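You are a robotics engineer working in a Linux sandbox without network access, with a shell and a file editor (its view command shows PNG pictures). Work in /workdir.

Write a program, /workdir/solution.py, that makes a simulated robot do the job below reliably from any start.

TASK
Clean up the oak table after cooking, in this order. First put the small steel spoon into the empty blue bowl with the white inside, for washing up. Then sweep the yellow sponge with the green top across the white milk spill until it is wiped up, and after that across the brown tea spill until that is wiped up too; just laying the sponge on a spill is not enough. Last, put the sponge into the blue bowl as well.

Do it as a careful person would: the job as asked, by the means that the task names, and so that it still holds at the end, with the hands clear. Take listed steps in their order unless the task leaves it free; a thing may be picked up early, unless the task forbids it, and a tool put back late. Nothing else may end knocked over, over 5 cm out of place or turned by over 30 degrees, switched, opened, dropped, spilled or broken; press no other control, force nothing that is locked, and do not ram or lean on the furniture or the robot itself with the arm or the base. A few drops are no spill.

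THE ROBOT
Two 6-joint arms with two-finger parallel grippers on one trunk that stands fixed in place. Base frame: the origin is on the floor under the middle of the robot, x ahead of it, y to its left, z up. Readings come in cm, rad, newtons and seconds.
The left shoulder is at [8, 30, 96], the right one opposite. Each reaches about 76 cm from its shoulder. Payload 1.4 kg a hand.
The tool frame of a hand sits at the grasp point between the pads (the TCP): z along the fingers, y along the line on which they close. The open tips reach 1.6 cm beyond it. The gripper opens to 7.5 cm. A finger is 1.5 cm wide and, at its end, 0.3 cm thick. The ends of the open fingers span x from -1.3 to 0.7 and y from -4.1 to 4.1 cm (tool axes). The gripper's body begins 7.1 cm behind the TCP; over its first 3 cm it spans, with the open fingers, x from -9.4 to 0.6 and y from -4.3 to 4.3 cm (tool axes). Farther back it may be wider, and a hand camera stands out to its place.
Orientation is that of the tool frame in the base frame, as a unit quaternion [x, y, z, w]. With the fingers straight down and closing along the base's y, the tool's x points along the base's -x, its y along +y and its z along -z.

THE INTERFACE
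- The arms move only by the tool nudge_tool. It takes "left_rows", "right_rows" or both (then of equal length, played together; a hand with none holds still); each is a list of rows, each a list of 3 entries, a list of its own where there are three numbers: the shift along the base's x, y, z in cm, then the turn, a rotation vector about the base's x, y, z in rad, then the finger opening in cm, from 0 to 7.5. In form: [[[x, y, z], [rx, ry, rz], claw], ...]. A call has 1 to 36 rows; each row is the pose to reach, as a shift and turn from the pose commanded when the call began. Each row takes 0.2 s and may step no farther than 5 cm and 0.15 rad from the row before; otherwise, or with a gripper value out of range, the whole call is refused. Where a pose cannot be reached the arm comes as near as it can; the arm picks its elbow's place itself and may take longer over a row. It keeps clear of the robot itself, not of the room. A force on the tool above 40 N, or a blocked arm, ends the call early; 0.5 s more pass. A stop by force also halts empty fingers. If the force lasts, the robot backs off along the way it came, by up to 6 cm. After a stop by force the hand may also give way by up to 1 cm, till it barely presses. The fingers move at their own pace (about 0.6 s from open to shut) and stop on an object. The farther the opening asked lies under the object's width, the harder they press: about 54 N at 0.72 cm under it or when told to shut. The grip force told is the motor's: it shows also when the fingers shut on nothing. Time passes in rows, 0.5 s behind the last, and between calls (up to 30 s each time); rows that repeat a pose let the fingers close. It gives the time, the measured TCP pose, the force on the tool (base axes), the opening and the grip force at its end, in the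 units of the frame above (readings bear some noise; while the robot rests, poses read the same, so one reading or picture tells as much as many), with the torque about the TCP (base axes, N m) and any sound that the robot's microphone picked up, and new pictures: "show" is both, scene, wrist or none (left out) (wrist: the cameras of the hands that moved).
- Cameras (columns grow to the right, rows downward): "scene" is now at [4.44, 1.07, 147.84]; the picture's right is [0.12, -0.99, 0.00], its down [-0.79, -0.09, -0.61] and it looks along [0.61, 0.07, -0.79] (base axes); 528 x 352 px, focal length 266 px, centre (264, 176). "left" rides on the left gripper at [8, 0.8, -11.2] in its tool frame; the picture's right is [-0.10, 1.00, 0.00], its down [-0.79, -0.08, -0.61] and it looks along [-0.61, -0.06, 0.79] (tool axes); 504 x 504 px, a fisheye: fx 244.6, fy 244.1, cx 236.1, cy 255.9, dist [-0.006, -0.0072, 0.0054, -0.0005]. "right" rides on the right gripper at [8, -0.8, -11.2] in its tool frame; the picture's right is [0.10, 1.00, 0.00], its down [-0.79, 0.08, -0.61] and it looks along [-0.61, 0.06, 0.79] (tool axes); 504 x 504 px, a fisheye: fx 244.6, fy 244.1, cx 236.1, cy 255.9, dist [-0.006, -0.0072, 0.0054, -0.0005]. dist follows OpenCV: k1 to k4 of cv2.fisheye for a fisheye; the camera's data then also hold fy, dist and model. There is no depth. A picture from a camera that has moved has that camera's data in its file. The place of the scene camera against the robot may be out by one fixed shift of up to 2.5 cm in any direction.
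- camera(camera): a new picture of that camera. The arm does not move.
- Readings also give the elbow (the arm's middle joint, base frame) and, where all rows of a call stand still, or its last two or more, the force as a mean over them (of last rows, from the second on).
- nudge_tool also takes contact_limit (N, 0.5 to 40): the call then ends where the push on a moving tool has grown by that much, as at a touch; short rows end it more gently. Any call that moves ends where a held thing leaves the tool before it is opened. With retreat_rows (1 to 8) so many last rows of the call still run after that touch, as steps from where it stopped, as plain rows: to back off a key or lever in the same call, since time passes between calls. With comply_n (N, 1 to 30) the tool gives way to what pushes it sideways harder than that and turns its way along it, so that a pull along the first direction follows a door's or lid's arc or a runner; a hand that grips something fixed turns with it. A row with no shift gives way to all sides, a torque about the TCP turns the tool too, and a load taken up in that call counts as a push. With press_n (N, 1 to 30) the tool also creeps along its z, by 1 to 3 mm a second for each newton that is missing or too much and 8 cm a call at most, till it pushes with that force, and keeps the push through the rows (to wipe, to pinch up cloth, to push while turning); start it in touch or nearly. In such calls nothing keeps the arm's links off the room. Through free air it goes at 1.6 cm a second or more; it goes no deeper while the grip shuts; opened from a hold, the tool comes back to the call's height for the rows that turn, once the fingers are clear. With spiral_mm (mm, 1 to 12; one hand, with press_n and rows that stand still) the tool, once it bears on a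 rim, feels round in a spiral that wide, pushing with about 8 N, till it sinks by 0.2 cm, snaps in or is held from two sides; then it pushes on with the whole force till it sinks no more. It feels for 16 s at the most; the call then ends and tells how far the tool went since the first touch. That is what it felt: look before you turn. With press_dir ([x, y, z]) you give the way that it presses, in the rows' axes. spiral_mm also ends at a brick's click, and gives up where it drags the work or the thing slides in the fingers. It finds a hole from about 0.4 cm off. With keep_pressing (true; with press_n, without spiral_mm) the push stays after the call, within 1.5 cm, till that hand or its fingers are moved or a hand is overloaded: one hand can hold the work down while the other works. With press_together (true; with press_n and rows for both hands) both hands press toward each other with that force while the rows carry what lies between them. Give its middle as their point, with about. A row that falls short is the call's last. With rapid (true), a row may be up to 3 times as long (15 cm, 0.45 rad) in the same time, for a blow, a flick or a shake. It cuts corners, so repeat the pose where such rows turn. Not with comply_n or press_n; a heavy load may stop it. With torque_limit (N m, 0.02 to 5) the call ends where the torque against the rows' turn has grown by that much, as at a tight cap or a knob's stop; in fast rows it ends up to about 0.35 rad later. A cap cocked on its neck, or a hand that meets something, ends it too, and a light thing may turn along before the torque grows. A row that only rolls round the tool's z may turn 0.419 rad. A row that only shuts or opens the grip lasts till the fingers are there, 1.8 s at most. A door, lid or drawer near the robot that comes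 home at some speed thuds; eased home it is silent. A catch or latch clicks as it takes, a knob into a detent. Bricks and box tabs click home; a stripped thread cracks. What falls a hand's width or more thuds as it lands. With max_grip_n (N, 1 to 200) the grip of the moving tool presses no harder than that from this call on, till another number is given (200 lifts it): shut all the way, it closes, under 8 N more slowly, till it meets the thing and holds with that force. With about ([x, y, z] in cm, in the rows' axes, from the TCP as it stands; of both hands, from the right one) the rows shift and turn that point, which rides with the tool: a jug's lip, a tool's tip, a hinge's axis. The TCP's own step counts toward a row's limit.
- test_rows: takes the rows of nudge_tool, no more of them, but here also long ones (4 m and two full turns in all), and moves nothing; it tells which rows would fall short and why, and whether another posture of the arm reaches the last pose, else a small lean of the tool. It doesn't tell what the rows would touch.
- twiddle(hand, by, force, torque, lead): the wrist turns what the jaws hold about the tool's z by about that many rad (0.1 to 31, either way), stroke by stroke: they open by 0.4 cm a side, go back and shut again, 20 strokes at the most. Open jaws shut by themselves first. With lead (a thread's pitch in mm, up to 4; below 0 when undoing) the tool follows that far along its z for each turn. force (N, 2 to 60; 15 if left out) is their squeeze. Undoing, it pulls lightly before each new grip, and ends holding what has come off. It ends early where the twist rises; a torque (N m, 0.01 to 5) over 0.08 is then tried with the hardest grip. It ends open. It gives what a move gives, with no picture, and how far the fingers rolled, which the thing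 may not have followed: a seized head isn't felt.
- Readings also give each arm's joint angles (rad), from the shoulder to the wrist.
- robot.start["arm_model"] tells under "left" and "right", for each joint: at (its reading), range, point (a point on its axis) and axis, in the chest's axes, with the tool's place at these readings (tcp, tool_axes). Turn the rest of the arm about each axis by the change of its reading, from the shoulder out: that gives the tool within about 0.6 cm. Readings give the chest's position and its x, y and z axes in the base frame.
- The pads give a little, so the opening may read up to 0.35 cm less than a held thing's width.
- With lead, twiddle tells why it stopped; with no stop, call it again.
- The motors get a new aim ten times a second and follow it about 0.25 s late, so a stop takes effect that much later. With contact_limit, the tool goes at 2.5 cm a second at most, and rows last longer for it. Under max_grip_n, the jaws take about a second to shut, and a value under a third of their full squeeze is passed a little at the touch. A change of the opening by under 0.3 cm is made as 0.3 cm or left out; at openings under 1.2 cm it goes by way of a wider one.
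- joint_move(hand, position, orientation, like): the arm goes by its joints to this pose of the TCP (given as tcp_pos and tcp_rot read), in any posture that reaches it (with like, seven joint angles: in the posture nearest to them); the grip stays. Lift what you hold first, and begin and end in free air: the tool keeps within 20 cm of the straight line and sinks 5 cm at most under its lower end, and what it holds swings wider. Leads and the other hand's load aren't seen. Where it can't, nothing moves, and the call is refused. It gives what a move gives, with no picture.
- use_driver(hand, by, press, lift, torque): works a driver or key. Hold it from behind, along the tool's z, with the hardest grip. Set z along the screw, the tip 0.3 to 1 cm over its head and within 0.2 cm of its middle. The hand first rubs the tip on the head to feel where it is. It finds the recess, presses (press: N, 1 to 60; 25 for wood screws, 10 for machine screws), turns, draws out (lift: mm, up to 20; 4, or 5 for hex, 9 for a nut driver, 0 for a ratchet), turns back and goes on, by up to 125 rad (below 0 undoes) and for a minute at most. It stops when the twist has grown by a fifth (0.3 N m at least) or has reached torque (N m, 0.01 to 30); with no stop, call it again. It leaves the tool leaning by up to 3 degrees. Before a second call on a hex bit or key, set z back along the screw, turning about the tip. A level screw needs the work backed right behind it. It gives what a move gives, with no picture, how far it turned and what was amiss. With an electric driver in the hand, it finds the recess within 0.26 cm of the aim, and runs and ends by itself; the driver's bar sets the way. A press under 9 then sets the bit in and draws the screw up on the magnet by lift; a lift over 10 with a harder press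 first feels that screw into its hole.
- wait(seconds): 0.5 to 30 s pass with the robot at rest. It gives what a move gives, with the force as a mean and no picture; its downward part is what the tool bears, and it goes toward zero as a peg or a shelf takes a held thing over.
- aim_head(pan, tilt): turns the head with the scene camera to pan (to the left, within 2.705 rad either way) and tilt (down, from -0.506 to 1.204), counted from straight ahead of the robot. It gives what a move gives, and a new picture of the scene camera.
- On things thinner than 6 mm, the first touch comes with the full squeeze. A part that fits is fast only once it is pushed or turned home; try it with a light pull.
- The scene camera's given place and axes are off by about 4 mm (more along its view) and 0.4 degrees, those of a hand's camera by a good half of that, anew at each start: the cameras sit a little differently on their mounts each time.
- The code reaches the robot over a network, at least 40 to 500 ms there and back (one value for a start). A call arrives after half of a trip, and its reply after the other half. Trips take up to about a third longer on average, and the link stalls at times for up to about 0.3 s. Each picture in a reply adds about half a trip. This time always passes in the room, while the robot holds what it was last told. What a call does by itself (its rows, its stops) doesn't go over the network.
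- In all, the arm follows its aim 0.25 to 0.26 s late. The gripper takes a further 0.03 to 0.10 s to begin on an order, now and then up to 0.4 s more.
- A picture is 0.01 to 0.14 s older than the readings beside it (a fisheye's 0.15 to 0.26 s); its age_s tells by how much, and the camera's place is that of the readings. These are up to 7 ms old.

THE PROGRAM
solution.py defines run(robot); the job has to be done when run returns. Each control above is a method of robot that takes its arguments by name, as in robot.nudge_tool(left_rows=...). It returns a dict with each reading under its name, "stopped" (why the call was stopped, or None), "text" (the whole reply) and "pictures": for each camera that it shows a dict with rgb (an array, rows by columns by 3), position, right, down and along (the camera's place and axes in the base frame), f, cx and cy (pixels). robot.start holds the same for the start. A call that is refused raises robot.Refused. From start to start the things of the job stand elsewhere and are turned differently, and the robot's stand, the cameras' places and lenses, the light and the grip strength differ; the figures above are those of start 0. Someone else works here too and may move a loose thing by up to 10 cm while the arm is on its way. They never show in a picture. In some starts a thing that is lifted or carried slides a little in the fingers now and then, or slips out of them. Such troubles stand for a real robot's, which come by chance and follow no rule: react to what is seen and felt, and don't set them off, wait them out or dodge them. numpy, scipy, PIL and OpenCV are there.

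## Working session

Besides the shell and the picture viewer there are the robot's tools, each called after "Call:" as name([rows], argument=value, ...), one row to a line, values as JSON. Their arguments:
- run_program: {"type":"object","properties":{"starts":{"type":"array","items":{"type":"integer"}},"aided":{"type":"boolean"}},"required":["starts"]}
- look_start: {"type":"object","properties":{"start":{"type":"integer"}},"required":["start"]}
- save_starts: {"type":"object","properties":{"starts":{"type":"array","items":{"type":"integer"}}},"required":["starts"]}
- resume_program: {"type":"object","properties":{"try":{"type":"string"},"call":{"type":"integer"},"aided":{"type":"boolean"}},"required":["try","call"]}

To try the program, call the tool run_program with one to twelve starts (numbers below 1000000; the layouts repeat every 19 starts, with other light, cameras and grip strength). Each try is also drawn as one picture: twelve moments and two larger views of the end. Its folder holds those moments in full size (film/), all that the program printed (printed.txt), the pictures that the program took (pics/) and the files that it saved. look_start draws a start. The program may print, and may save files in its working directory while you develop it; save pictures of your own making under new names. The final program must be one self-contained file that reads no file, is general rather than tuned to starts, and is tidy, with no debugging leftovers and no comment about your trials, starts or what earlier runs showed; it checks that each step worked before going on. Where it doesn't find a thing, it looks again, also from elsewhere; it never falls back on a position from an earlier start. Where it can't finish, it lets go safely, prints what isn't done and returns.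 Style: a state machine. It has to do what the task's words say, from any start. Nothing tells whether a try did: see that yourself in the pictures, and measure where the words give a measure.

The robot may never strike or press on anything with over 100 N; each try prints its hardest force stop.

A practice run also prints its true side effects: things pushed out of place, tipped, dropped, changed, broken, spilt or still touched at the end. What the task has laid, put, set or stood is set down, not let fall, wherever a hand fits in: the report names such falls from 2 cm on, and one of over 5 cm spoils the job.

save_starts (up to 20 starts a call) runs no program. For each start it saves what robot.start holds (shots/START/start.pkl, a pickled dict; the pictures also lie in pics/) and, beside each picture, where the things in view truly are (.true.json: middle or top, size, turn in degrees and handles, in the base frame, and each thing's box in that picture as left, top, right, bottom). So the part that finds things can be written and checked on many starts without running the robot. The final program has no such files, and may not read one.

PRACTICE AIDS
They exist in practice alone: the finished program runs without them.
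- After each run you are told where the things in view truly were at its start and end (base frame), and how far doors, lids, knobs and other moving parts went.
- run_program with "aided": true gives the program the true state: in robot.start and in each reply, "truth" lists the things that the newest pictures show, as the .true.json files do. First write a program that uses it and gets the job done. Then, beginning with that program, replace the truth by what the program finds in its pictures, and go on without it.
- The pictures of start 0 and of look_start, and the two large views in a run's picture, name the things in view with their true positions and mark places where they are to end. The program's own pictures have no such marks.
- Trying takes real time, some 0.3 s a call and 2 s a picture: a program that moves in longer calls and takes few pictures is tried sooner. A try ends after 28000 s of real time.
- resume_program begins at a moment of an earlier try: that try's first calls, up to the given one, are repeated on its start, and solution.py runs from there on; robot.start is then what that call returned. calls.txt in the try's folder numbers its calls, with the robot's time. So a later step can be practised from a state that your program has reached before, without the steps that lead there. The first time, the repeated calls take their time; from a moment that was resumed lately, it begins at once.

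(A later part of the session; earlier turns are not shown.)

View /tmp/a.png

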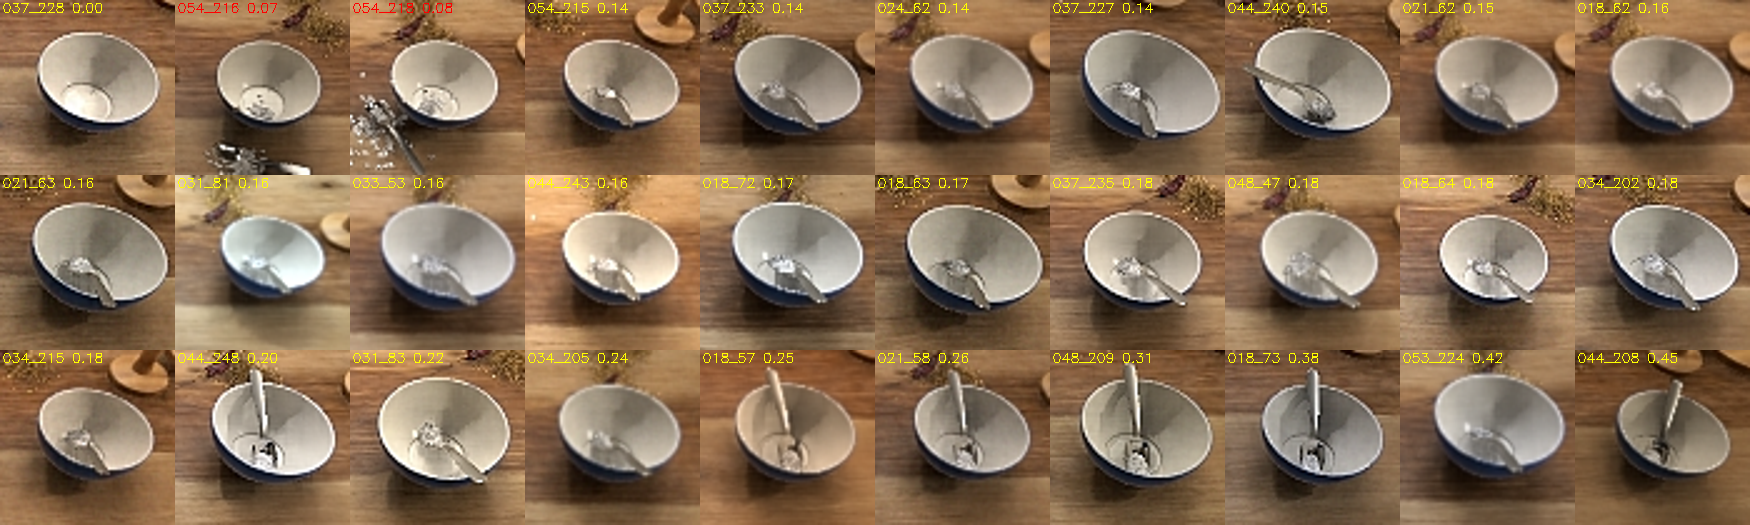

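```bash
cd /workdir/dev; wc -l p*.py; cat p4_job.py
```

```text
  127 p0_head.py
  464 p1_vision.py
  348 p2_arm.py
  200 p3_plan.py
  398 p4_job.py
   14 pics.py
 1551 total


# ---------------------------------------------------------------- the job

class State(Enum):
    SURVEY = auto()
    PICK = auto()
    GRIP = auto()
    RAKE = auto()
    OVER_BOWL = auto()
    STOW = auto()
    WIPE = auto()
    SET_DOWN = auto()
    RECOVER = auto()
    DONE = auto()


class Job:
    def __init__(self, robot):
        self.link = Link(robot)
        self.arms = [Arm(self.link, side) for side in ("left", "right")]
        self.table = Table()
        self.planner = Planner(self.arms, self.table)
        self.open_steps = list(STEPS)
        self.attempts = Counter()
        self.lifted = set()                             # only what was lifted can have got into the bowl
        self.touched = False                            # whether the spoon's salt may have been spilt
        self.wiped = None                               # the spill that was wiped since the last survey
        self.hold = self.serves = self.purpose = None
        self.doubted = False                            # whether the bowl's place was doubted and then confirmed

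    def run(self):
        handlers = {State.SURVEY: self.survey, State.PICK: self.pick, State.GRIP: self.grip, State.RAKE: self.rake,
                    State.OVER_BOWL: self.over_bowl, State.STOW: self.stow, State.WIPE: self.wipe,
                    State.SET_DOWN: self.set_down, State.RECOVER: self.recover}
        state = State.SURVEY
        try:
            while state is not State.DONE:
                try:
                    state = handlers[state]()
                except (Setback, *FAILED_FITS) as setback:
                    print(f"Setback: {setback}.")
                    self.count("setbacks", 14)
                    state = State.RECOVER
            print("All is done.")
        except Stuck as stuck:
            self.give_up()
            print(f"Stopped, since {stuck}. Not done: {'; '.join(STEPS[step] for step in self.open_steps)}.")

    def count(self, what, limit):
        self.attempts[what] += 1
        if self.attempts[what] > limit:
            raise Stuck(f"there were too many {what}")

    # SURVEY

    def survey(self):
        """Look at the table, tick off what is done, and choose the hold for the next step."""
        self.park()
        table = self.table
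        earlier, table.sighted, table.close, table.top = table.sighted, {}, {}, None
        for view in self.views():
            self.read(view, earlier)
            if not self.missing():
                break
        self.park()
        for name in self.missing():
            if name not in SPILLS or name == self.open_steps[0]:
                raise Stuck(f"the {name} cannot be found")
        self.doubted = False
        if not self.open_steps:
            return State.DONE
        if self.purpose != self.open_steps[0]:
            self.planner.failed.clear()
        self.purpose = self.open_steps[0]
        self.count(f"attempts to {STEPS[self.purpose]}", 8)
        self.hold, self.serves = self.planner.choose(tool_for(self.purpose), self.purpose)
        return State.PICK

    def park(self):
        for arm in self.arms:
            arm.park()

    def views(self):
        """Views of the table: from the head at several angles, then from each hand."""
        for pan, tilt in HEAD_POSES:
            yield View(self.link.call("aim_head", pan=pan, tilt=tilt)["pictures"]["scene"])
        for arm in self.arms:
            for x, inward in ((38, 15), (48, 28)):
                at = np.array([x, arm.base[1] - np.sign(arm.base[1]) * inward, TABLE + 22])
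                arm.travel(hand_poses(at, azimuth(at - arm.base), 0.35))
                view = arm.look()
                view.position, view.tcp = view.position - self.table.drift, view.tcp - self.table.drift
                yield view
            self.park()

    def read(self, view, earlier):
        """Add what this view shows to what is known. A filled bowl shows less well, but is known by its place."""
        table, sighted = self.table, self.table.sighted
        top = TopView(view, TABLE)
        if table.top is None:
            table.top, table.edge = top, find_front_edge(top)
            if self.wiped is not None:
                self.wiped.check(top)
                self.wiped = None
        if "bowl" not in sighted:
            fit = find_bowl(view, ZONE, 0.65) or "bowl" in earlier and find_bowl(view, around(earlier["bowl"].at, 11))
            if not fit:
                return
            sighted["bowl"] = fit.thing
        bowl = sighted["bowl"]
        if "sponge" not in sighted and (fit := find_sponge(view, bowl if "sponge" in self.lifted else None)):
            sighted["sponge"] = fit.thing
        if "spoon" not in sighted and (spoon := self.sight_spoon(view, bowl, earlier.get("spoon", bowl).yaw)):
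            sighted["spoon"] = spoon
        if "spoon" in sighted and "sponge" in sighted:
            taken = [(thing.at, 10 if name == "bowl" else 6) for name, thing in sighted.items()]
            for name in self.missing():
                if spill := find_spill(table.top, name, taken) or find_spill(top, name, taken):
                    table.spills[name] = spill
        self.open_steps = [step for step in STEPS if not self.is_done(step)]

    def sight_spoon(self, view, bowl, yaw):
        """The spoon on the table or else, if the bowl no longer looks empty, in that with the given yaw."""
        table, shades = self.table, bowl_shades(view, bowl)
        if not self.lifted:
            table.empty_bowl = shades
        filled = view.tcp is None and np.mean(np.abs(shades - table.empty_bowl) > 0.12) > 0.05
        DBG('changed', np.mean(np.abs(shades - table.empty_bowl) > 0.12))
        fit = self.touched and find_handle(view, ZONE, bowl, 0.7 if filled else 0.65)
        if fit and table.inside_edge(fit.thing.at) > -1:
            return fit.thing
        if filled:
            return Thing(bowl.at, yaw, in_bowl=True)
        fit = find_spoon(view, ZONE, bowl, 0.63)
        if fit is None or apart(fit.thing.at, bowl.at) < BOWL_RADIUS + 6:
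            fit = find_spoon(view, around(bowl.at, 22), bowl, 0.6, in_shade=True) or fit
        return fit and fit.thing

    def is_done(self, step):
        if step in SPILLS:
            return step in self.table.spills and self.table.spills[step].gone
        return step in self.table.sighted and self.table.sighted[step].in_bowl

    def missing(self):
        known = {*self.table.sighted, *self.table.spills}
        return [name for name in ("bowl", *STEPS) if name not in known]

    # PICK

    def pick(self):
        """Centre the hand just above the thing, by its own camera."""
        hold, arm = self.hold, self.hold.arm
        arm.opening = OPEN
        arm.travel(self.viewpoint(4), self.table.obstacles())
        for _ in range(3):
            if self.look_at(arm, hold.name) < 3.5:
                break
            arm.travel(self.viewpoint(4), self.table.obstacles(), arm.pose[2])
        arm.descend(self.viewpoint(), 0.8)
        if self.look_at(arm, hold.name) > 2.5:
            raise Setback(f"the {hold.name} has moved")
        if hold.spread < OPEN:
            arm.set_fingers(hold.spread)
        arm.settle(self.viewpoint(), 0.3, (0.3, 1, 0.2), tries=4)
        return State.RAKE if isinstance(hold, Rake) else State.GRIP

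    def viewpoint(self, back=0.0):
        """The lowest pose over the thing where the fingers and the camera clear it and all that stands near."""
        hold = self.hold
        tall = 1.5 if hold.name == "spoon" else SPONGE_WIDTH if hold.on_side else SPONGE_HEIGHT
        poses = self.grasp_pose(TIPS + 1.2 + tall + np.arange(0, 10, 0.25))
        free = room(poses, self.table.obstacles(hold.name), hand_balls(hold.arm.opening)) > 2
        free &= poses[:, 2] + tool_axes(poses)[:, 2] @ CAMERA_BALLS[1, :3] > TABLE + 8.5
        pose = poses[free.argmax()]
        return pose + hand_poses(back * (UP - np.sin(pose[4]) * bearing(pose[3])), 0.0, 0.0)

    def grasp_pose(self, height):
        """The pose to take hold at, with the TCP this high over the table."""
        hold, thing = self.hold, self.table.place(self.hold.name)
        if self.planner.approach_ease(hold) < HOPELESS - 0.1:
            raise Setback(f"the {hold.name} no longer lies well for this hold")
        return raised(hold.grasp(thing.at, thing.yaw), height - hold.height)

    def look_at(self, arm, name):
        """Find a thing with the hand's camera; gives how far it is from where it was taken to be."""
        view, before = arm.look(), self.table.place(name)
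        if name == "spoon":
            fit = self.spoon_in_salt(view) or find_spoon(view, around(before.at, 20)) or self.spoon_by_bowl(view)
        else:
            fit = find_sponge(view) if name == "sponge" else find_bowl(view, around(before.at, 20))
        if fit is None or fit.tilt > 0.2:
            raise Setback(f"the {arm.side} hand does not see the {name}")
        if name == "sponge":
            self.hold.on_side = fit.thing.on_side
            fit.thing.yaw = before.yaw + wrap(2 * (fit.thing.yaw - before.yaw)) / 2
        if name == "spoon" and np.cos(fit.thing.yaw - before.yaw) < 0:
            self.hold.reverse()
        self.table.close[name] = fit.thing
        self.table.calibrate(name)
        if name == "bowl" or abs(fit.rise) > 1:
            arm.learn_sag(-fit.rise)
        DBG('look', name, fit.thing.at[:2], np.degrees(fit.thing.yaw), 'tilt', np.degrees(fit.tilt), 'rise', fit.rise, 'sag', arm.sag, 'misfit', fit.misfit)
        return apart(fit.thing.at, before.at)

    def spoon_in_salt(self, view):
        """A spoon that was touched before, by its handle. That tells its line well, but less where along it it lies."""
        table = self.table
        expected = Thing(table.sighted["spoon"].at + table.drift, table.place("spoon").yaw)
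        fit = find_handle(view, around(expected.at, 18), expected=expected) if self.touched else None
        if fit:
            way = bearing(fit.thing.yaw)
            short = (expected.at - fit.thing.at) @ way
            fit.thing.at = fit.thing.at + (0.5 * short * way if abs(short) < 5 else 0)
        return fit

    def spoon_by_bowl(self, view):
        """The spoon in the bowl's shade or, where the bowl hides it, as the survey saw it beside the bowl."""
        sighted, close = self.table.sighted, self.table.close
        if "bowl" not in close:
            fit = find_bowl(view, around(self.table.place("bowl").at, 10), 0.55)
            if fit is None:
                return None
            close["bowl"] = fit.thing
        spoon = replace(sighted["spoon"], at=close["bowl"].at + sighted["spoon"].at - sighted["bowl"].at)
        if off_bowl(view.position, spoon.at - view.position, close["bowl"]) < 0.5:
            return Fit(spoon)
        return find_spoon(view, around(spoon.at, 20), close["bowl"], in_shade=True)

    # GRIP

    def grip(self):
        """Feel for the table, close the fingers and lift. They close gently on the spoon, which holds salt."""
        hold, arm, table = self.hold, self.hold.arm, self.table
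        as_sighted = self.go_down()[:3] + table.sighted[hold.name].at - table.place(hold.name).at
        if hold.name == "spoon" and table.inside_edge(as_sighted) < 5:
            arm.keep_off_brink(np.array([-1, table.edge[1], 0]))
            arm.touch_down(3)
            arm.set_fingers(hold.width + 1.1, GENTLE_GRIP)
        arm.touch_down(3)
        arm.learn_sag(arm.pose[2] - TABLE - TIPS)
        if hold.name == "spoon":
            arm.set_fingers(0.0, GENTLE_GRIP)
            arm.set_fingers(0.0, FULL_GRIP if hold.along > 0 else 15)
        else:
            arm.lift(0.25)
            arm.set_fingers(0.0, SPONGE_GRIP)
        if not hold.is_firm():
            arm.lift(1.5)
            raise Setback(f"the {arm.side} hand missed the {hold.name}")
        arm.hold = hold
        self.lifted.add(hold.name)
        arm.step_aside(table.obstacles(hold.name))
        arm.lift(CARRY)
        if not self.serves:
            return State.SET_DOWN
        return State.WIPE if self.purpose in SPILLS else State.OVER_BOWL

    def go_down(self):
        """Bring the finger tips to just above the table beside the thing; gives that pose."""
        arm, goal = self.hold.arm, self.grasp_pose(TIPS + 1.2)
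        self.touched = True
        if not arm.descend(goal, 0.4):
            raise Setback(f"the {arm.side} hand met something beside the {self.hold.name}")
        return goal

    # RAKE

    def rake(self):
        """Pull the spoon's handle out from beside the bowl."""
        hold, arm = self.hold, self.hold.arm
        away = bearing(self.table.place("spoon").yaw + hold.pull)
        self.go_down()
        arm.touch_down(2)
        arm.follow(arm.within_reach(raised(arm.pose + hand_poses(6.5 * away, 0.0, 0.0), 0.3)), 0.5, rest=3)
        self.let_go(arm, hold.spread)
        return State.SURVEY

    # OVER_BOWL

    def over_bowl(self):
        """Carry the thing level to above the bowl, and find that with the hand's camera."""
        hold, table = self.hold, self.table
        self.count("looks for the bowl", 16)
        goal = self.release_pose()
        above = raised(goal, TABLE + 14 - goal[2])
        hold.arm.travel(hand_poses(above[:3], above[3], hold.lean), table.obstacles(hold.name))
        if abs(above[4] - hold.lean) > 0.05:
            hold.arm.follow(hold.arm.within_reach(above), 1.0)
        if self.look_at(hold.arm, "bowl") > 3:
            self.doubted = False
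            return State.OVER_BOWL
        return State.STOW

    def release_pose(self):
        plan = self.planner.stow(self.hold)
        if plan.ease < HOPELESS:
            raise Setback("the bowl is out of reach with this hold")
        return plan.poses

    # STOW

    def stow(self):
        """Lower the thing in and let go. If the bowl seems gone from under it, look once more from above."""
        hold, table = self.hold, self.table
        arm, goal = hold.arm, self.release_pose()
        arm.settle(raised(goal, arm.pose[2] - goal[2] - 1), 0.6, (1, 1, 0))
        for above in (3.5, 0):
            if not arm.descend(raised(goal, above), 0.5) and arm.pose[2] > goal[2] + 3.5:
                raise Setback(f"the {hold.name} met something on its way into the bowl")
            if not self.doubted and not shows_bowl(arm.look(), table.place("bowl")):
                self.doubted = True
                arm.lift(TABLE + 14 - arm.pose[2])
                return State.OVER_BOWL
        if hold.name == "spoon":
            table.sighted["spoon"].yaw = goal[3] - hold.turn
        self.let_go(arm, 2.8 if hold.name == "spoon" else OPEN)
        return State.SURVEY

    def let_go(self, arm, opening):
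        """Open the fingers, higher up if they jam, and draw them slowly straight up."""
        arm.hold = None
        for _ in range(3):
            arm.set_fingers(opening)
            if arm.reading("opening") > opening - 0.7:
                break
            arm.set_fingers(max(0.0, float(arm.reading("opening")) - 1))
            arm.lift(2)
        arm.follow(arm.within_reach(raised(arm.pose, np.linspace(0, 6, 7))), 1.2)

    # WIPE

    def wipe(self):
        """Press the sponge on the table beside the spill and sweep it to and fro, in three lanes."""
        hold, arm = self.hold, self.hold.arm
        ends = self.planner.wipe(hold, self.purpose).poses
        forward = hand_poses(bearing(ends[0, 3]), 0.0, 0.0)
        self.wiped = self.table.spills[self.purpose]
        for shift, way in zip(LANES, (1, -1, 1)):
            lane = arm.within_reach(np.linspace(*ends[::way], 15) + shift * forward)
            start = lane[1]
            arm.travel(raised(start, CARRY), self.table.obstacles("sponge"))
            arm.descend(raised(start, 0.8), 0.7)
            arm.touch_down(WIPE_FORCE)
            stroke = np.vstack([lane[2:], lane[-1], lane[::-1], lane[0]])
            arm.play([[(pose[:3] - start[:3]).tolist(), [0, 0, 0], arm.opening] for pose in stroke],
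                     press_n=WIPE_FORCE, press_dir=[0, 0, -1])
            arm.lift(CARRY)
        self.purpose = next(step for step in self.open_steps[1:] if step not in self.missing())
        return State.SET_DOWN

    # SET_DOWN

    def set_down(self):
        """Lay the held thing on a free place, turned to suit what it is needed for next."""
        hold, arm = self.hold, self.hold.arm
        goal = self.planner.rest(hold, self.purpose)
        arm.travel(raised(goal, CARRY), self.table.obstacles(hold.name))
        arm.descend(raised(goal, 0.8), 1.0)
        arm.touch_down(2)
        self.let_go(arm, hold.spread)
        return State.SURVEY

    # RECOVER

    def recover(self):
        """Free the hands after a setback."""
        if self.hold is not None:
            self.planner.failed.append(self.hold)
        for arm in self.arms:
            if arm.hold is not None:
                arm.lift(max(0.5, TABLE + arm.hold.height + CARRY - arm.pose[2]))
                return State.SET_DOWN
            if arm.pose[2] < TABLE + 10:
                self.let_go(arm, max(arm.opening, self.hold.spread if self.hold else OPEN))
        return State.SURVEY

    def give_up(self):
        """Put down what is held and take the hands away, as far as that can still be done."""
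        with suppress(Setback, *FAILED_FITS):
            if self.recover() is State.SET_DOWN:
                self.set_down()
        for arm in self.arms:
            if arm.hold is not None:
                with suppress(Setback):
                    arm.play(arm.stay(30), press_n=3, press_dir=[0, 0, -1])
                with suppress(Setback):
                    self.let_go(arm, arm.hold.spread)
        with suppress(Setback):
            self.park()


def tool_for(step):
    return "spoon" if step == "spoon" else "sponge"


def run(robot):
    Job(robot).run()
```

```bash
cd /workdir/dev; cat p0_head.py; cat p3_plan.py
```

```text
"""Clean up the table: spoon into the bowl, wipe up the milk, then the tea, sponge into the bowl.

A state machine. SURVEY looks at the table with both hands parked and picks the next open step;
the other states each do one move of that step, check it, and lead back to SURVEY.
Lengths are in cm and angles in rad, in the base frame. A hand pose is (x, y, z, heading, lean):
the fingers close level, across the heading, and lean from straight down toward the heading.
"""
from collections import Counter
from contextlib import suppress
from dataclasses import dataclass, replace
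from enum import Enum, auto

import cv2
import numpy as np
from scipy.ndimage import gaussian_filter1d, map_coordinates
from scipy.optimize import least_squares
from scipy.spatial import ConvexHull, QhullError
from scipy.spatial.transform import Rotation

STEPS = {"spoon": "put the spoon into the bowl", "milk": "wipe up the milk",
         "tea": "wipe up the tea", "sponge": "put the sponge into the bowl"}
SPILLS = ("milk", "tea")
HEAD_POSES = ((0.0, 0.95), (0.0, 0.8), (0.35, 0.9), (-0.35, 0.9), (0.0, 1.15))

TABLE = 85.0                            # nominal height of the top; touch and sight refine it
ZONE = ((20.0, 80.0), (-58.0, 50.0))    # x and y range that the hands can work in
BOWL_RADIUS, BOWL_HEIGHT = 7.4, 6.8
SPONGE_LENGTH, SPONGE_WIDTH, SPONGE_HEIGHT = 9.0, 6.0, 3.2
SPONGE_PAD = 0.7                        # thickness of the green top
SPOON_LENGTH = 14.0
HANDLE = 2.3                            # where the spoon is gripped, from its middle
OTHER_GRIPS = (0.3, -4.6, 4.6)          # and where else it can be: at the neck, the head and the end
OAK = (0.26, 0.33)                      # log of red over green, and of green over blue
OPEN = 7.5                              # widest opening of the fingers
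TIPS = 1.6                              # height of the TCP when the finger tips touch the table
CRUISE, CARRY = 15.0, 2.5               # heights over the table: of an empty hand, of what is carried
MAX_LEAN = 0.79                         # beyond this the hand's camera comes too near the table
STROKE, LANES = 9, (-1.0, -3.4, 1.4)    # a wipe goes this far to each side of a spill, and so far ahead of it
CREEP = 2.2                             # how far the soft joints let a pressing hand slide ahead
WIPE_FORCE = 3
HOPELESS = -0.2                         # the ease below which a pose is not tried
GENTLE_GRIP, SPONGE_GRIP, FULL_GRIP = 3, 8, 200
FINGER_BALLS = np.array([[-0.3, 0.1, 0.9, 0.7], [-1.2, 0.5, -2.5, 1.4], [-0.8, 1.3, -5.8, 1.4],
                         [-4.5, 1.3, -6.2, 1.4], [-8, 1.3, -7, 1.4]])
BODY_BALLS = np.array([[-1, 3, -8.5, 1.5], [-8, 3, -8.5, 1.5]])
CAMERA_BALLS = np.array([[4, 0, -11, 2], [8, 0, -11.2, 2.8]])
FINGER_EDGE = np.linspace([-0.9, 0, 1.1], [-2.7, 0, -1.2], 12)      # a pad's far edge, in the tool frame
MOUNT_ERRORS = np.linspace(-0.9, 0.9, 46)                           # how far sideways a hand's camera may be out
UP = np.array([0.0, 0.0, 1.0])
FAILED_FITS = (ValueError, IndexError, QhullError)      # what a fit raises when it has too little to go by


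class Setback(Exception):
    """A move did not work out: make the hands safe and look again."""


class Stuck(Exception):
    """The job cannot be carried on."""


@dataclass
class Thing:
    """Where something lies: its middle on the table top, and the way its length (a spoon's handle) points."""
    at: np.ndarray
    yaw: float = 0.0
    on_side: bool = False
    in_bowl: bool = False


# ---------------------------------------------------------------- geometry

def wrap(angle):
    return (angle + np.pi) % (2 * np.pi) - np.pi


def bearing(angle):
    """Level unit vectors at these angles from the base's x."""
    angle = np.asarray(angle, float)
    return np.stack([np.cos(angle), np.sin(angle), np.zeros_like(angle)], -1)


def azimuth(vector):
    return np.arctan2(vector[..., 1], vector[..., 0])


def apart(a, b):
    """Level distance."""
    return np.linalg.norm((a - b)[..., :2], axis=-1)


def on_table(x, y):
    return np.array([x, y, TABLE])


def ring(radius, count):
    return radius * bearing(np.arange(count) * 2 * np.pi / count)


def strip(first, last, count, *sides):
    """Points along a thing's length, in rows this far to its side."""
    return np.array([[x, y, 0] for y in sides for x in np.linspace(first, last, count)])


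def laid_out(points, at, yaw):
    """Points of a thing's own frame, for the thing at these places and yaws: shape (..., points, 3)."""
    along, across = bearing(yaw)[..., None, :], bearing(yaw + np.pi / 2)[..., None, :]
    return at[..., None, :] + points[:, :1] * along + points[:, 1:2] * across + points[:, 2:] * UP


def rounded_box(length, width, heights, corner):
    """Points whose hull is an upright box with rounded corners."""
    angles = (np.arange(4)[:, None] + np.linspace(0, 1, 5)).ravel() * np.pi / 2
    signs = np.repeat([[1, 1, 0], [-1, 1, 0], [-1, -1, 0], [1, -1, 0]], 5, axis=0)
    outline = signs * [length / 2 - corner, width / 2 - corner, 0] + corner * bearing(angles)
    return np.vstack([outline + height * UP for height in heights])


def spoon_shapes():
    """Points whose hulls are the spoon's head, heaped with salt, and its handle."""
    oval = ring(1.0, 24)
    oval = np.sign(oval) * np.abs(oval) ** 0.75 * [2.25, 1.67, 0]
    layers = (0.37, 0.2), (1.0, 0.9), (0.3, 1.65)
    head = np.vstack([oval * share + [-4.75, 0, height] for share, height in layers])
    side = np.array([[-2.7, 0.32, 1.27], [2.4, 0.69, 0.8], [6.3, 0.79, 0.23], [7, 0.45, 0.23]])
    return head, np.vstack([side, side * [1, -1, 1]])




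# ---------------------------------------------------------------- what is known, and plans

class Table:
    """What is known of the table. The scene camera's sights are corrected by how the hand cameras' differ."""

    def __init__(self):
        self.sighted = {}           # things by name, as the last survey saw them
        self.close = {}             # things that a hand camera has seen since
        self.spills = {}
        self.offsets = {}           # by the place that was sighted
        self.top = self.edge = None
        self.empty_bowl = None      # its shades, before anything was lifted

    @property
    def drift(self):
        return np.median(list(self.offsets.values()), axis=0) if self.offsets else np.zeros(3)

    def place(self, name):
        if name in self.close:
            return self.close[name]
        return replace(self.sighted[name], at=self.sighted[name].at + self.drift)

    def calibrate(self, name):
        offset = self.close[name].at - self.sighted[name].at
        if apart(offset, 0) < 4:
            self.offsets[tuple(self.sighted[name].at)] = offset

    def lies_out(self, name):
        return name in self.sighted and not self.sighted[name].in_bowl

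    def obstacles(self, *left_out):
        """Upright cylinders (middle, radius, height) for the things that a hand must not meet."""
        found = []
        if "bowl" in self.sighted and "bowl" not in left_out:
            bowl = self.place("bowl").at
            found.append((bowl, BOWL_RADIUS, BOWL_HEIGHT))
            if "spoon" in self.sighted and not self.lies_out("spoon"):
                found.append((bowl + BOWL_RADIUS * bearing(self.sighted["spoon"].yaw), 2.0, BOWL_HEIGHT + 2))
        if self.lies_out("sponge") and "sponge" not in left_out:
            sponge = self.place("sponge")
            height = SPONGE_WIDTH if sponge.on_side else SPONGE_HEIGHT
            found += [(sponge.at + end * bearing(sponge.yaw), 3.4, height) for end in (-2, 2)]
        return found

    def inside_edge(self, points):
        """How far points, as the scene camera has them, lie in from the table's front edge."""
        return points[..., 0] - self.edge[0] - self.edge[1] * points[..., 1]

    def free_spots(self, name):
        """Places between the hands for the thing: on bare wood, well in from the edge, hiding no spill."""
        radius = (SPOON_LENGTH if name == "spoon" else SPONGE_LENGTH) / 2 + 2
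        bare = self.top.wood() | (apart(self.top.points, self.sighted[name].at) < radius)
        spots = self.top.points[::8, ::8].reshape(-1, 3)
        probes = np.vstack([ring(radius * share, 16) for share in (0.3, 0.65, 1.0)])
        free = self.top.sample(bare, spots[:, None] + probes).mean(1) > 0.9
        free &= self.inside_edge(spots) > radius + 1
        free &= (np.abs(spots[:, 1]) < 27) & (spots[:, 0] < 60)
        for spill in self.spills.values():
            free &= spill.gone | (apart(spots, spill.cells.mean(0) - [3, 0, 0]) > radius + 6)
        return spots[free] + self.drift


@dataclass
class Plan:
    """The hand poses that do a step with some hold, and how easy they are to reach."""
    ease: float
    poses: np.ndarray


class Planner:
    """Chooses hands, holds and poses. Ease is 1 for what is comfortable, and below 0 for what falls short."""

    YAWS = np.radians(np.arange(0, 360, 10))
    LEANS = np.linspace(0, MAX_LEAN, 10)

    def __init__(self, arms, table):
        self.arms, self.table = arms, table
        self.failed = []            # holds that did not work out on the present step

    def holds(self, name, leans=LEANS):
        """Each hand from either end, at each lean."""
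        along = HANDLE if name == "spoon" else 0.0
        return [Hold(name, arm, turn, lean, self.table.place(name).on_side, along)
                for arm in self.arms for turn in (0.0, np.pi) for lean in leans]

    def awkward_holds(self, name):
        """Holds that are good only to fetch a thing that lies badly: askew, or at one end."""
        skews = (0.0, -0.3, 0.3, -0.55, 0.55) if name == "spoon" else (0.0, -0.15, 0.15)
        holds = self.holds(name)
        for hold in self.holds(name, (0.0, 0.3, 0.55, MAX_LEAN, MAX_LEAN + 0.06)):
            holds += [replace(hold, along=end) for end in (OTHER_GRIPS if name == "spoon" else [-np.cos(hold.turn)])]
        return [replace(hold, skew=skew) for hold in holds for skew in skews]

    def rakes(self):
        """Ways to pull the spoon's handle away from the bowl, if it lies right beside that."""
        spoon, bowl = self.table.place("spoon"), self.table.place("bowl")
        if apart(spoon.at, bowl.at) > BOWL_RADIUS + 4:
            return []
        pull = np.copysign(1.85, (spoon.at - bowl.at) @ bearing(spoon.yaw + np.pi / 2))
        return [Rake("spoon", arm, turn, lean, along=along, pull=pull)
                for arm in self.arms for turn in self.YAWS[::2] for lean in self.LEANS[1::2] for along in (3.5, 5.0)]

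    def grasp_ease(self, hold, at, yaw):
        poses = hold.grasp(at, yaw)
        ease = hold.arm.ease(poses, self.table.obstacles(hold.name), hand_balls(hold.spread))
        footing = np.maximum(self.table.inside_edge(poses[..., :3] - self.table.drift) - 0.5, 0)
        return np.min([ease, hold.arm.slack(raised(poses, 4)) + 0.2, footing], axis=0)

    def approach_ease(self, hold):
        """The ease of taking the thing up from where it lies, with the way down to it."""
        thing = self.table.place(hold.name)
        way = hold.arm.within_reach(raised(hold.grasp(thing.at, thing.yaw), np.arange(2, 9, 2)))
        roomy = roominess(way, self.table.obstacles(hold.name), hand_balls(hold.spread)).min()
        return min(roomy, self.grasp_ease(hold, thing.at, thing.yaw))

    def use(self, hold, step):
        return self.wipe(hold, step) if step in SPILLS else self.stow(hold)

    def stow(self, hold):
        """The pose to let go at. The spoon goes in head down, its handle over the rim; the sponge along it."""
        arm, bowl, plans = hold.arm, self.table.place("bowl").at, []
        if hold.name == "spoon":
            steep, shallow = (2.2 - 0.4 * np.cos(hold.turn), 5.6, 0.26, 0.0), (1.6, 6.0, 0.15, 0.6)
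            ways = [(hold.poses(bowl + out * bearing(self.YAWS) + height * UP, self.YAWS, -slope), cost)
                    for out, height, slope, cost in (steep, shallow)]
        else:
            askew = 0.4 * np.sin(self.YAWS - self.table.sighted["spoon"].yaw) ** 2
            level, tilted = (3.9, 0.0, 0.0), (4.7, 0.3, 0.8)
            ways = [(hold.poses(bowl + height * UP, self.YAWS, -slope * np.cos(hold.turn)), cost + askew * (1 - cost))
                    for height, slope, cost in (level, tilted)]
        arrived = arm.hold is not None and apart(arm.pose[:3], bowl) < BOWL_RADIUS
        facing, weight = (arm.pose[3], 0.3) if arrived else (azimuth(bowl - arm.base), 0.05)
        for poses, cost in ways:
            ease = np.min([arm.ease(poses, self.table.obstacles(hold.name), CAMERA_BALLS),
                           arm.slack(raised(poses, 3)) + 0.3, (poses[:, 4] + 0.2) / 0.15], axis=0) * (1 - cost)
            best = (ease - weight * np.abs(wrap(poses[:, 3] - facing))).argmax()
            plans.append(Plan(ease[best], poses[best]))
        return max(plans, key=lambda plan: plan.ease)

    def wipe(self, hold, name):
        """The two ends of a sideways stroke across the spill, as long as there is room for."""
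        arm, table = hold.arm, self.table
        obstacles = table.obstacles("sponge")
        if name == "milk" and "tea" in table.spills:
            obstacles.append((table.spills["tea"].at + table.drift, 5.0, 1.0))
        marks = np.arange(-STROKE, STROKE + 1)
        spots = table.spills[name].at + table.drift + marks[:, None, None] * bearing(self.YAWS + np.pi / 2)
        poses = hold.poses(spots, self.YAWS)
        lanes = np.array([hold.poses(spots + ahead * bearing(self.YAWS), self.YAWS)
                          for ahead in (min(LANES), max(LANES) + CREEP)])
        roomy = np.minimum(room(lanes, obstacles, hold.balls()).min(0) / 2.5, 1)
        slack = arm.slack(poses) + 0.2
        usable = (roomy > 0.4) & (slack > 0) | (np.abs(marks) <= 2)[:, None]
        before, after = (np.cumprod(half, 0).sum(0) - 1 for half in (usable[STROKE::-1], usable[STROKE:]))
        ease = np.minimum(roomy + 0.3, slack)[STROKE - 2:STROKE + 3].min(0).clip(None, 1)
        ease *= np.sqrt(np.minimum(before, 7) * np.minimum(after, 7)) / 7
        best = (ease + 0.01 * (before + after) + 0.02 * slack[STROKE].clip(None, 3)).argmax()
        return Plan(ease[best], poses[[STROKE - before[best], STROKE + after[best]], best])

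    def merit(self, hold, grasp, use):
        failures = sum(other.arm is hold.arm and other.turn == hold.turn and abs(other.lean - hold.lean) < 0.15
                       for other in self.failed)
        return np.minimum(grasp, use) + 0.25 * (grasp + use) - 0.15 * abs(hold.lean - 0.4) - 0.15 * failures ** 2

    def choose(self, name, step):
        """The best hold on the thing, and whether it serves the step or only to lay the thing better."""
        rated = [(hold, self.approach_ease(hold), self.use(hold, step).ease) for hold in self.holds(name)]
        best_use = max(use for _, _, use in rated)
        if best_use < HOPELESS:
            raise Stuck(f"there is no way to {STEPS[step]} within the arms' reach")
        enough = min(0.45 * best_use, best_use - 0.1)
        serving = [(hold, grasp, use) for hold, grasp, use in rated if grasp > 0.1 and use >= enough]
        if serving:
            return max(serving, key=lambda option: self.merit(*option))[0], True
        if max(grasp for _, grasp, _ in rated) < 0.1:
            holds = self.awkward_holds(name) + (self.rakes() if name == "spoon" else [])
            rated = [(hold, self.approach_ease(hold), 0.0) for hold in holds]
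        fetching = [(hold, grasp, 0.4) for hold, grasp, _ in rated if grasp >= HOPELESS]
        if not fetching:
            raise Stuck(f"neither hand can get at the {name}")
        return max(fetching, key=lambda option: self.merit(*option) - option[0].strain)[0], False

    def rest(self, hold, step):
        """Where to lay the held thing down so that it can be taken up well for this step."""
        spots, yaws = self.table.free_spots(hold.name)[:, None], self.YAWS[::2]
        if not len(spots):
            raise Setback(f"there is no free place for the {hold.name}")
        later = np.full((len(spots), len(yaws)), -1.0)
        for other in self.holds(hold.name):
            use = self.use(other, step).ease
            if use >= HOPELESS:
                later = np.maximum(later, self.merit(other, self.grasp_ease(other, spots, yaws), use))
        poses, now = hold.poses(spots, yaws), self.grasp_ease(replace(hold, skew=0.0), spots, yaws)
        start = hold.arm.pose
        scores = later + 0.6 * now - 10 * (now < 0.2) - 0.01 * apart(poses, start)
        scores -= 0.05 * np.abs(wrap(poses[..., 3] - start[3]))
        scores += 0.025 * np.minimum(apart(spots, self.table.place("bowl").at), 3 * BOWL_RADIUS)
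        return poses[np.unravel_index(scores.argmax(), scores.shape)]
```

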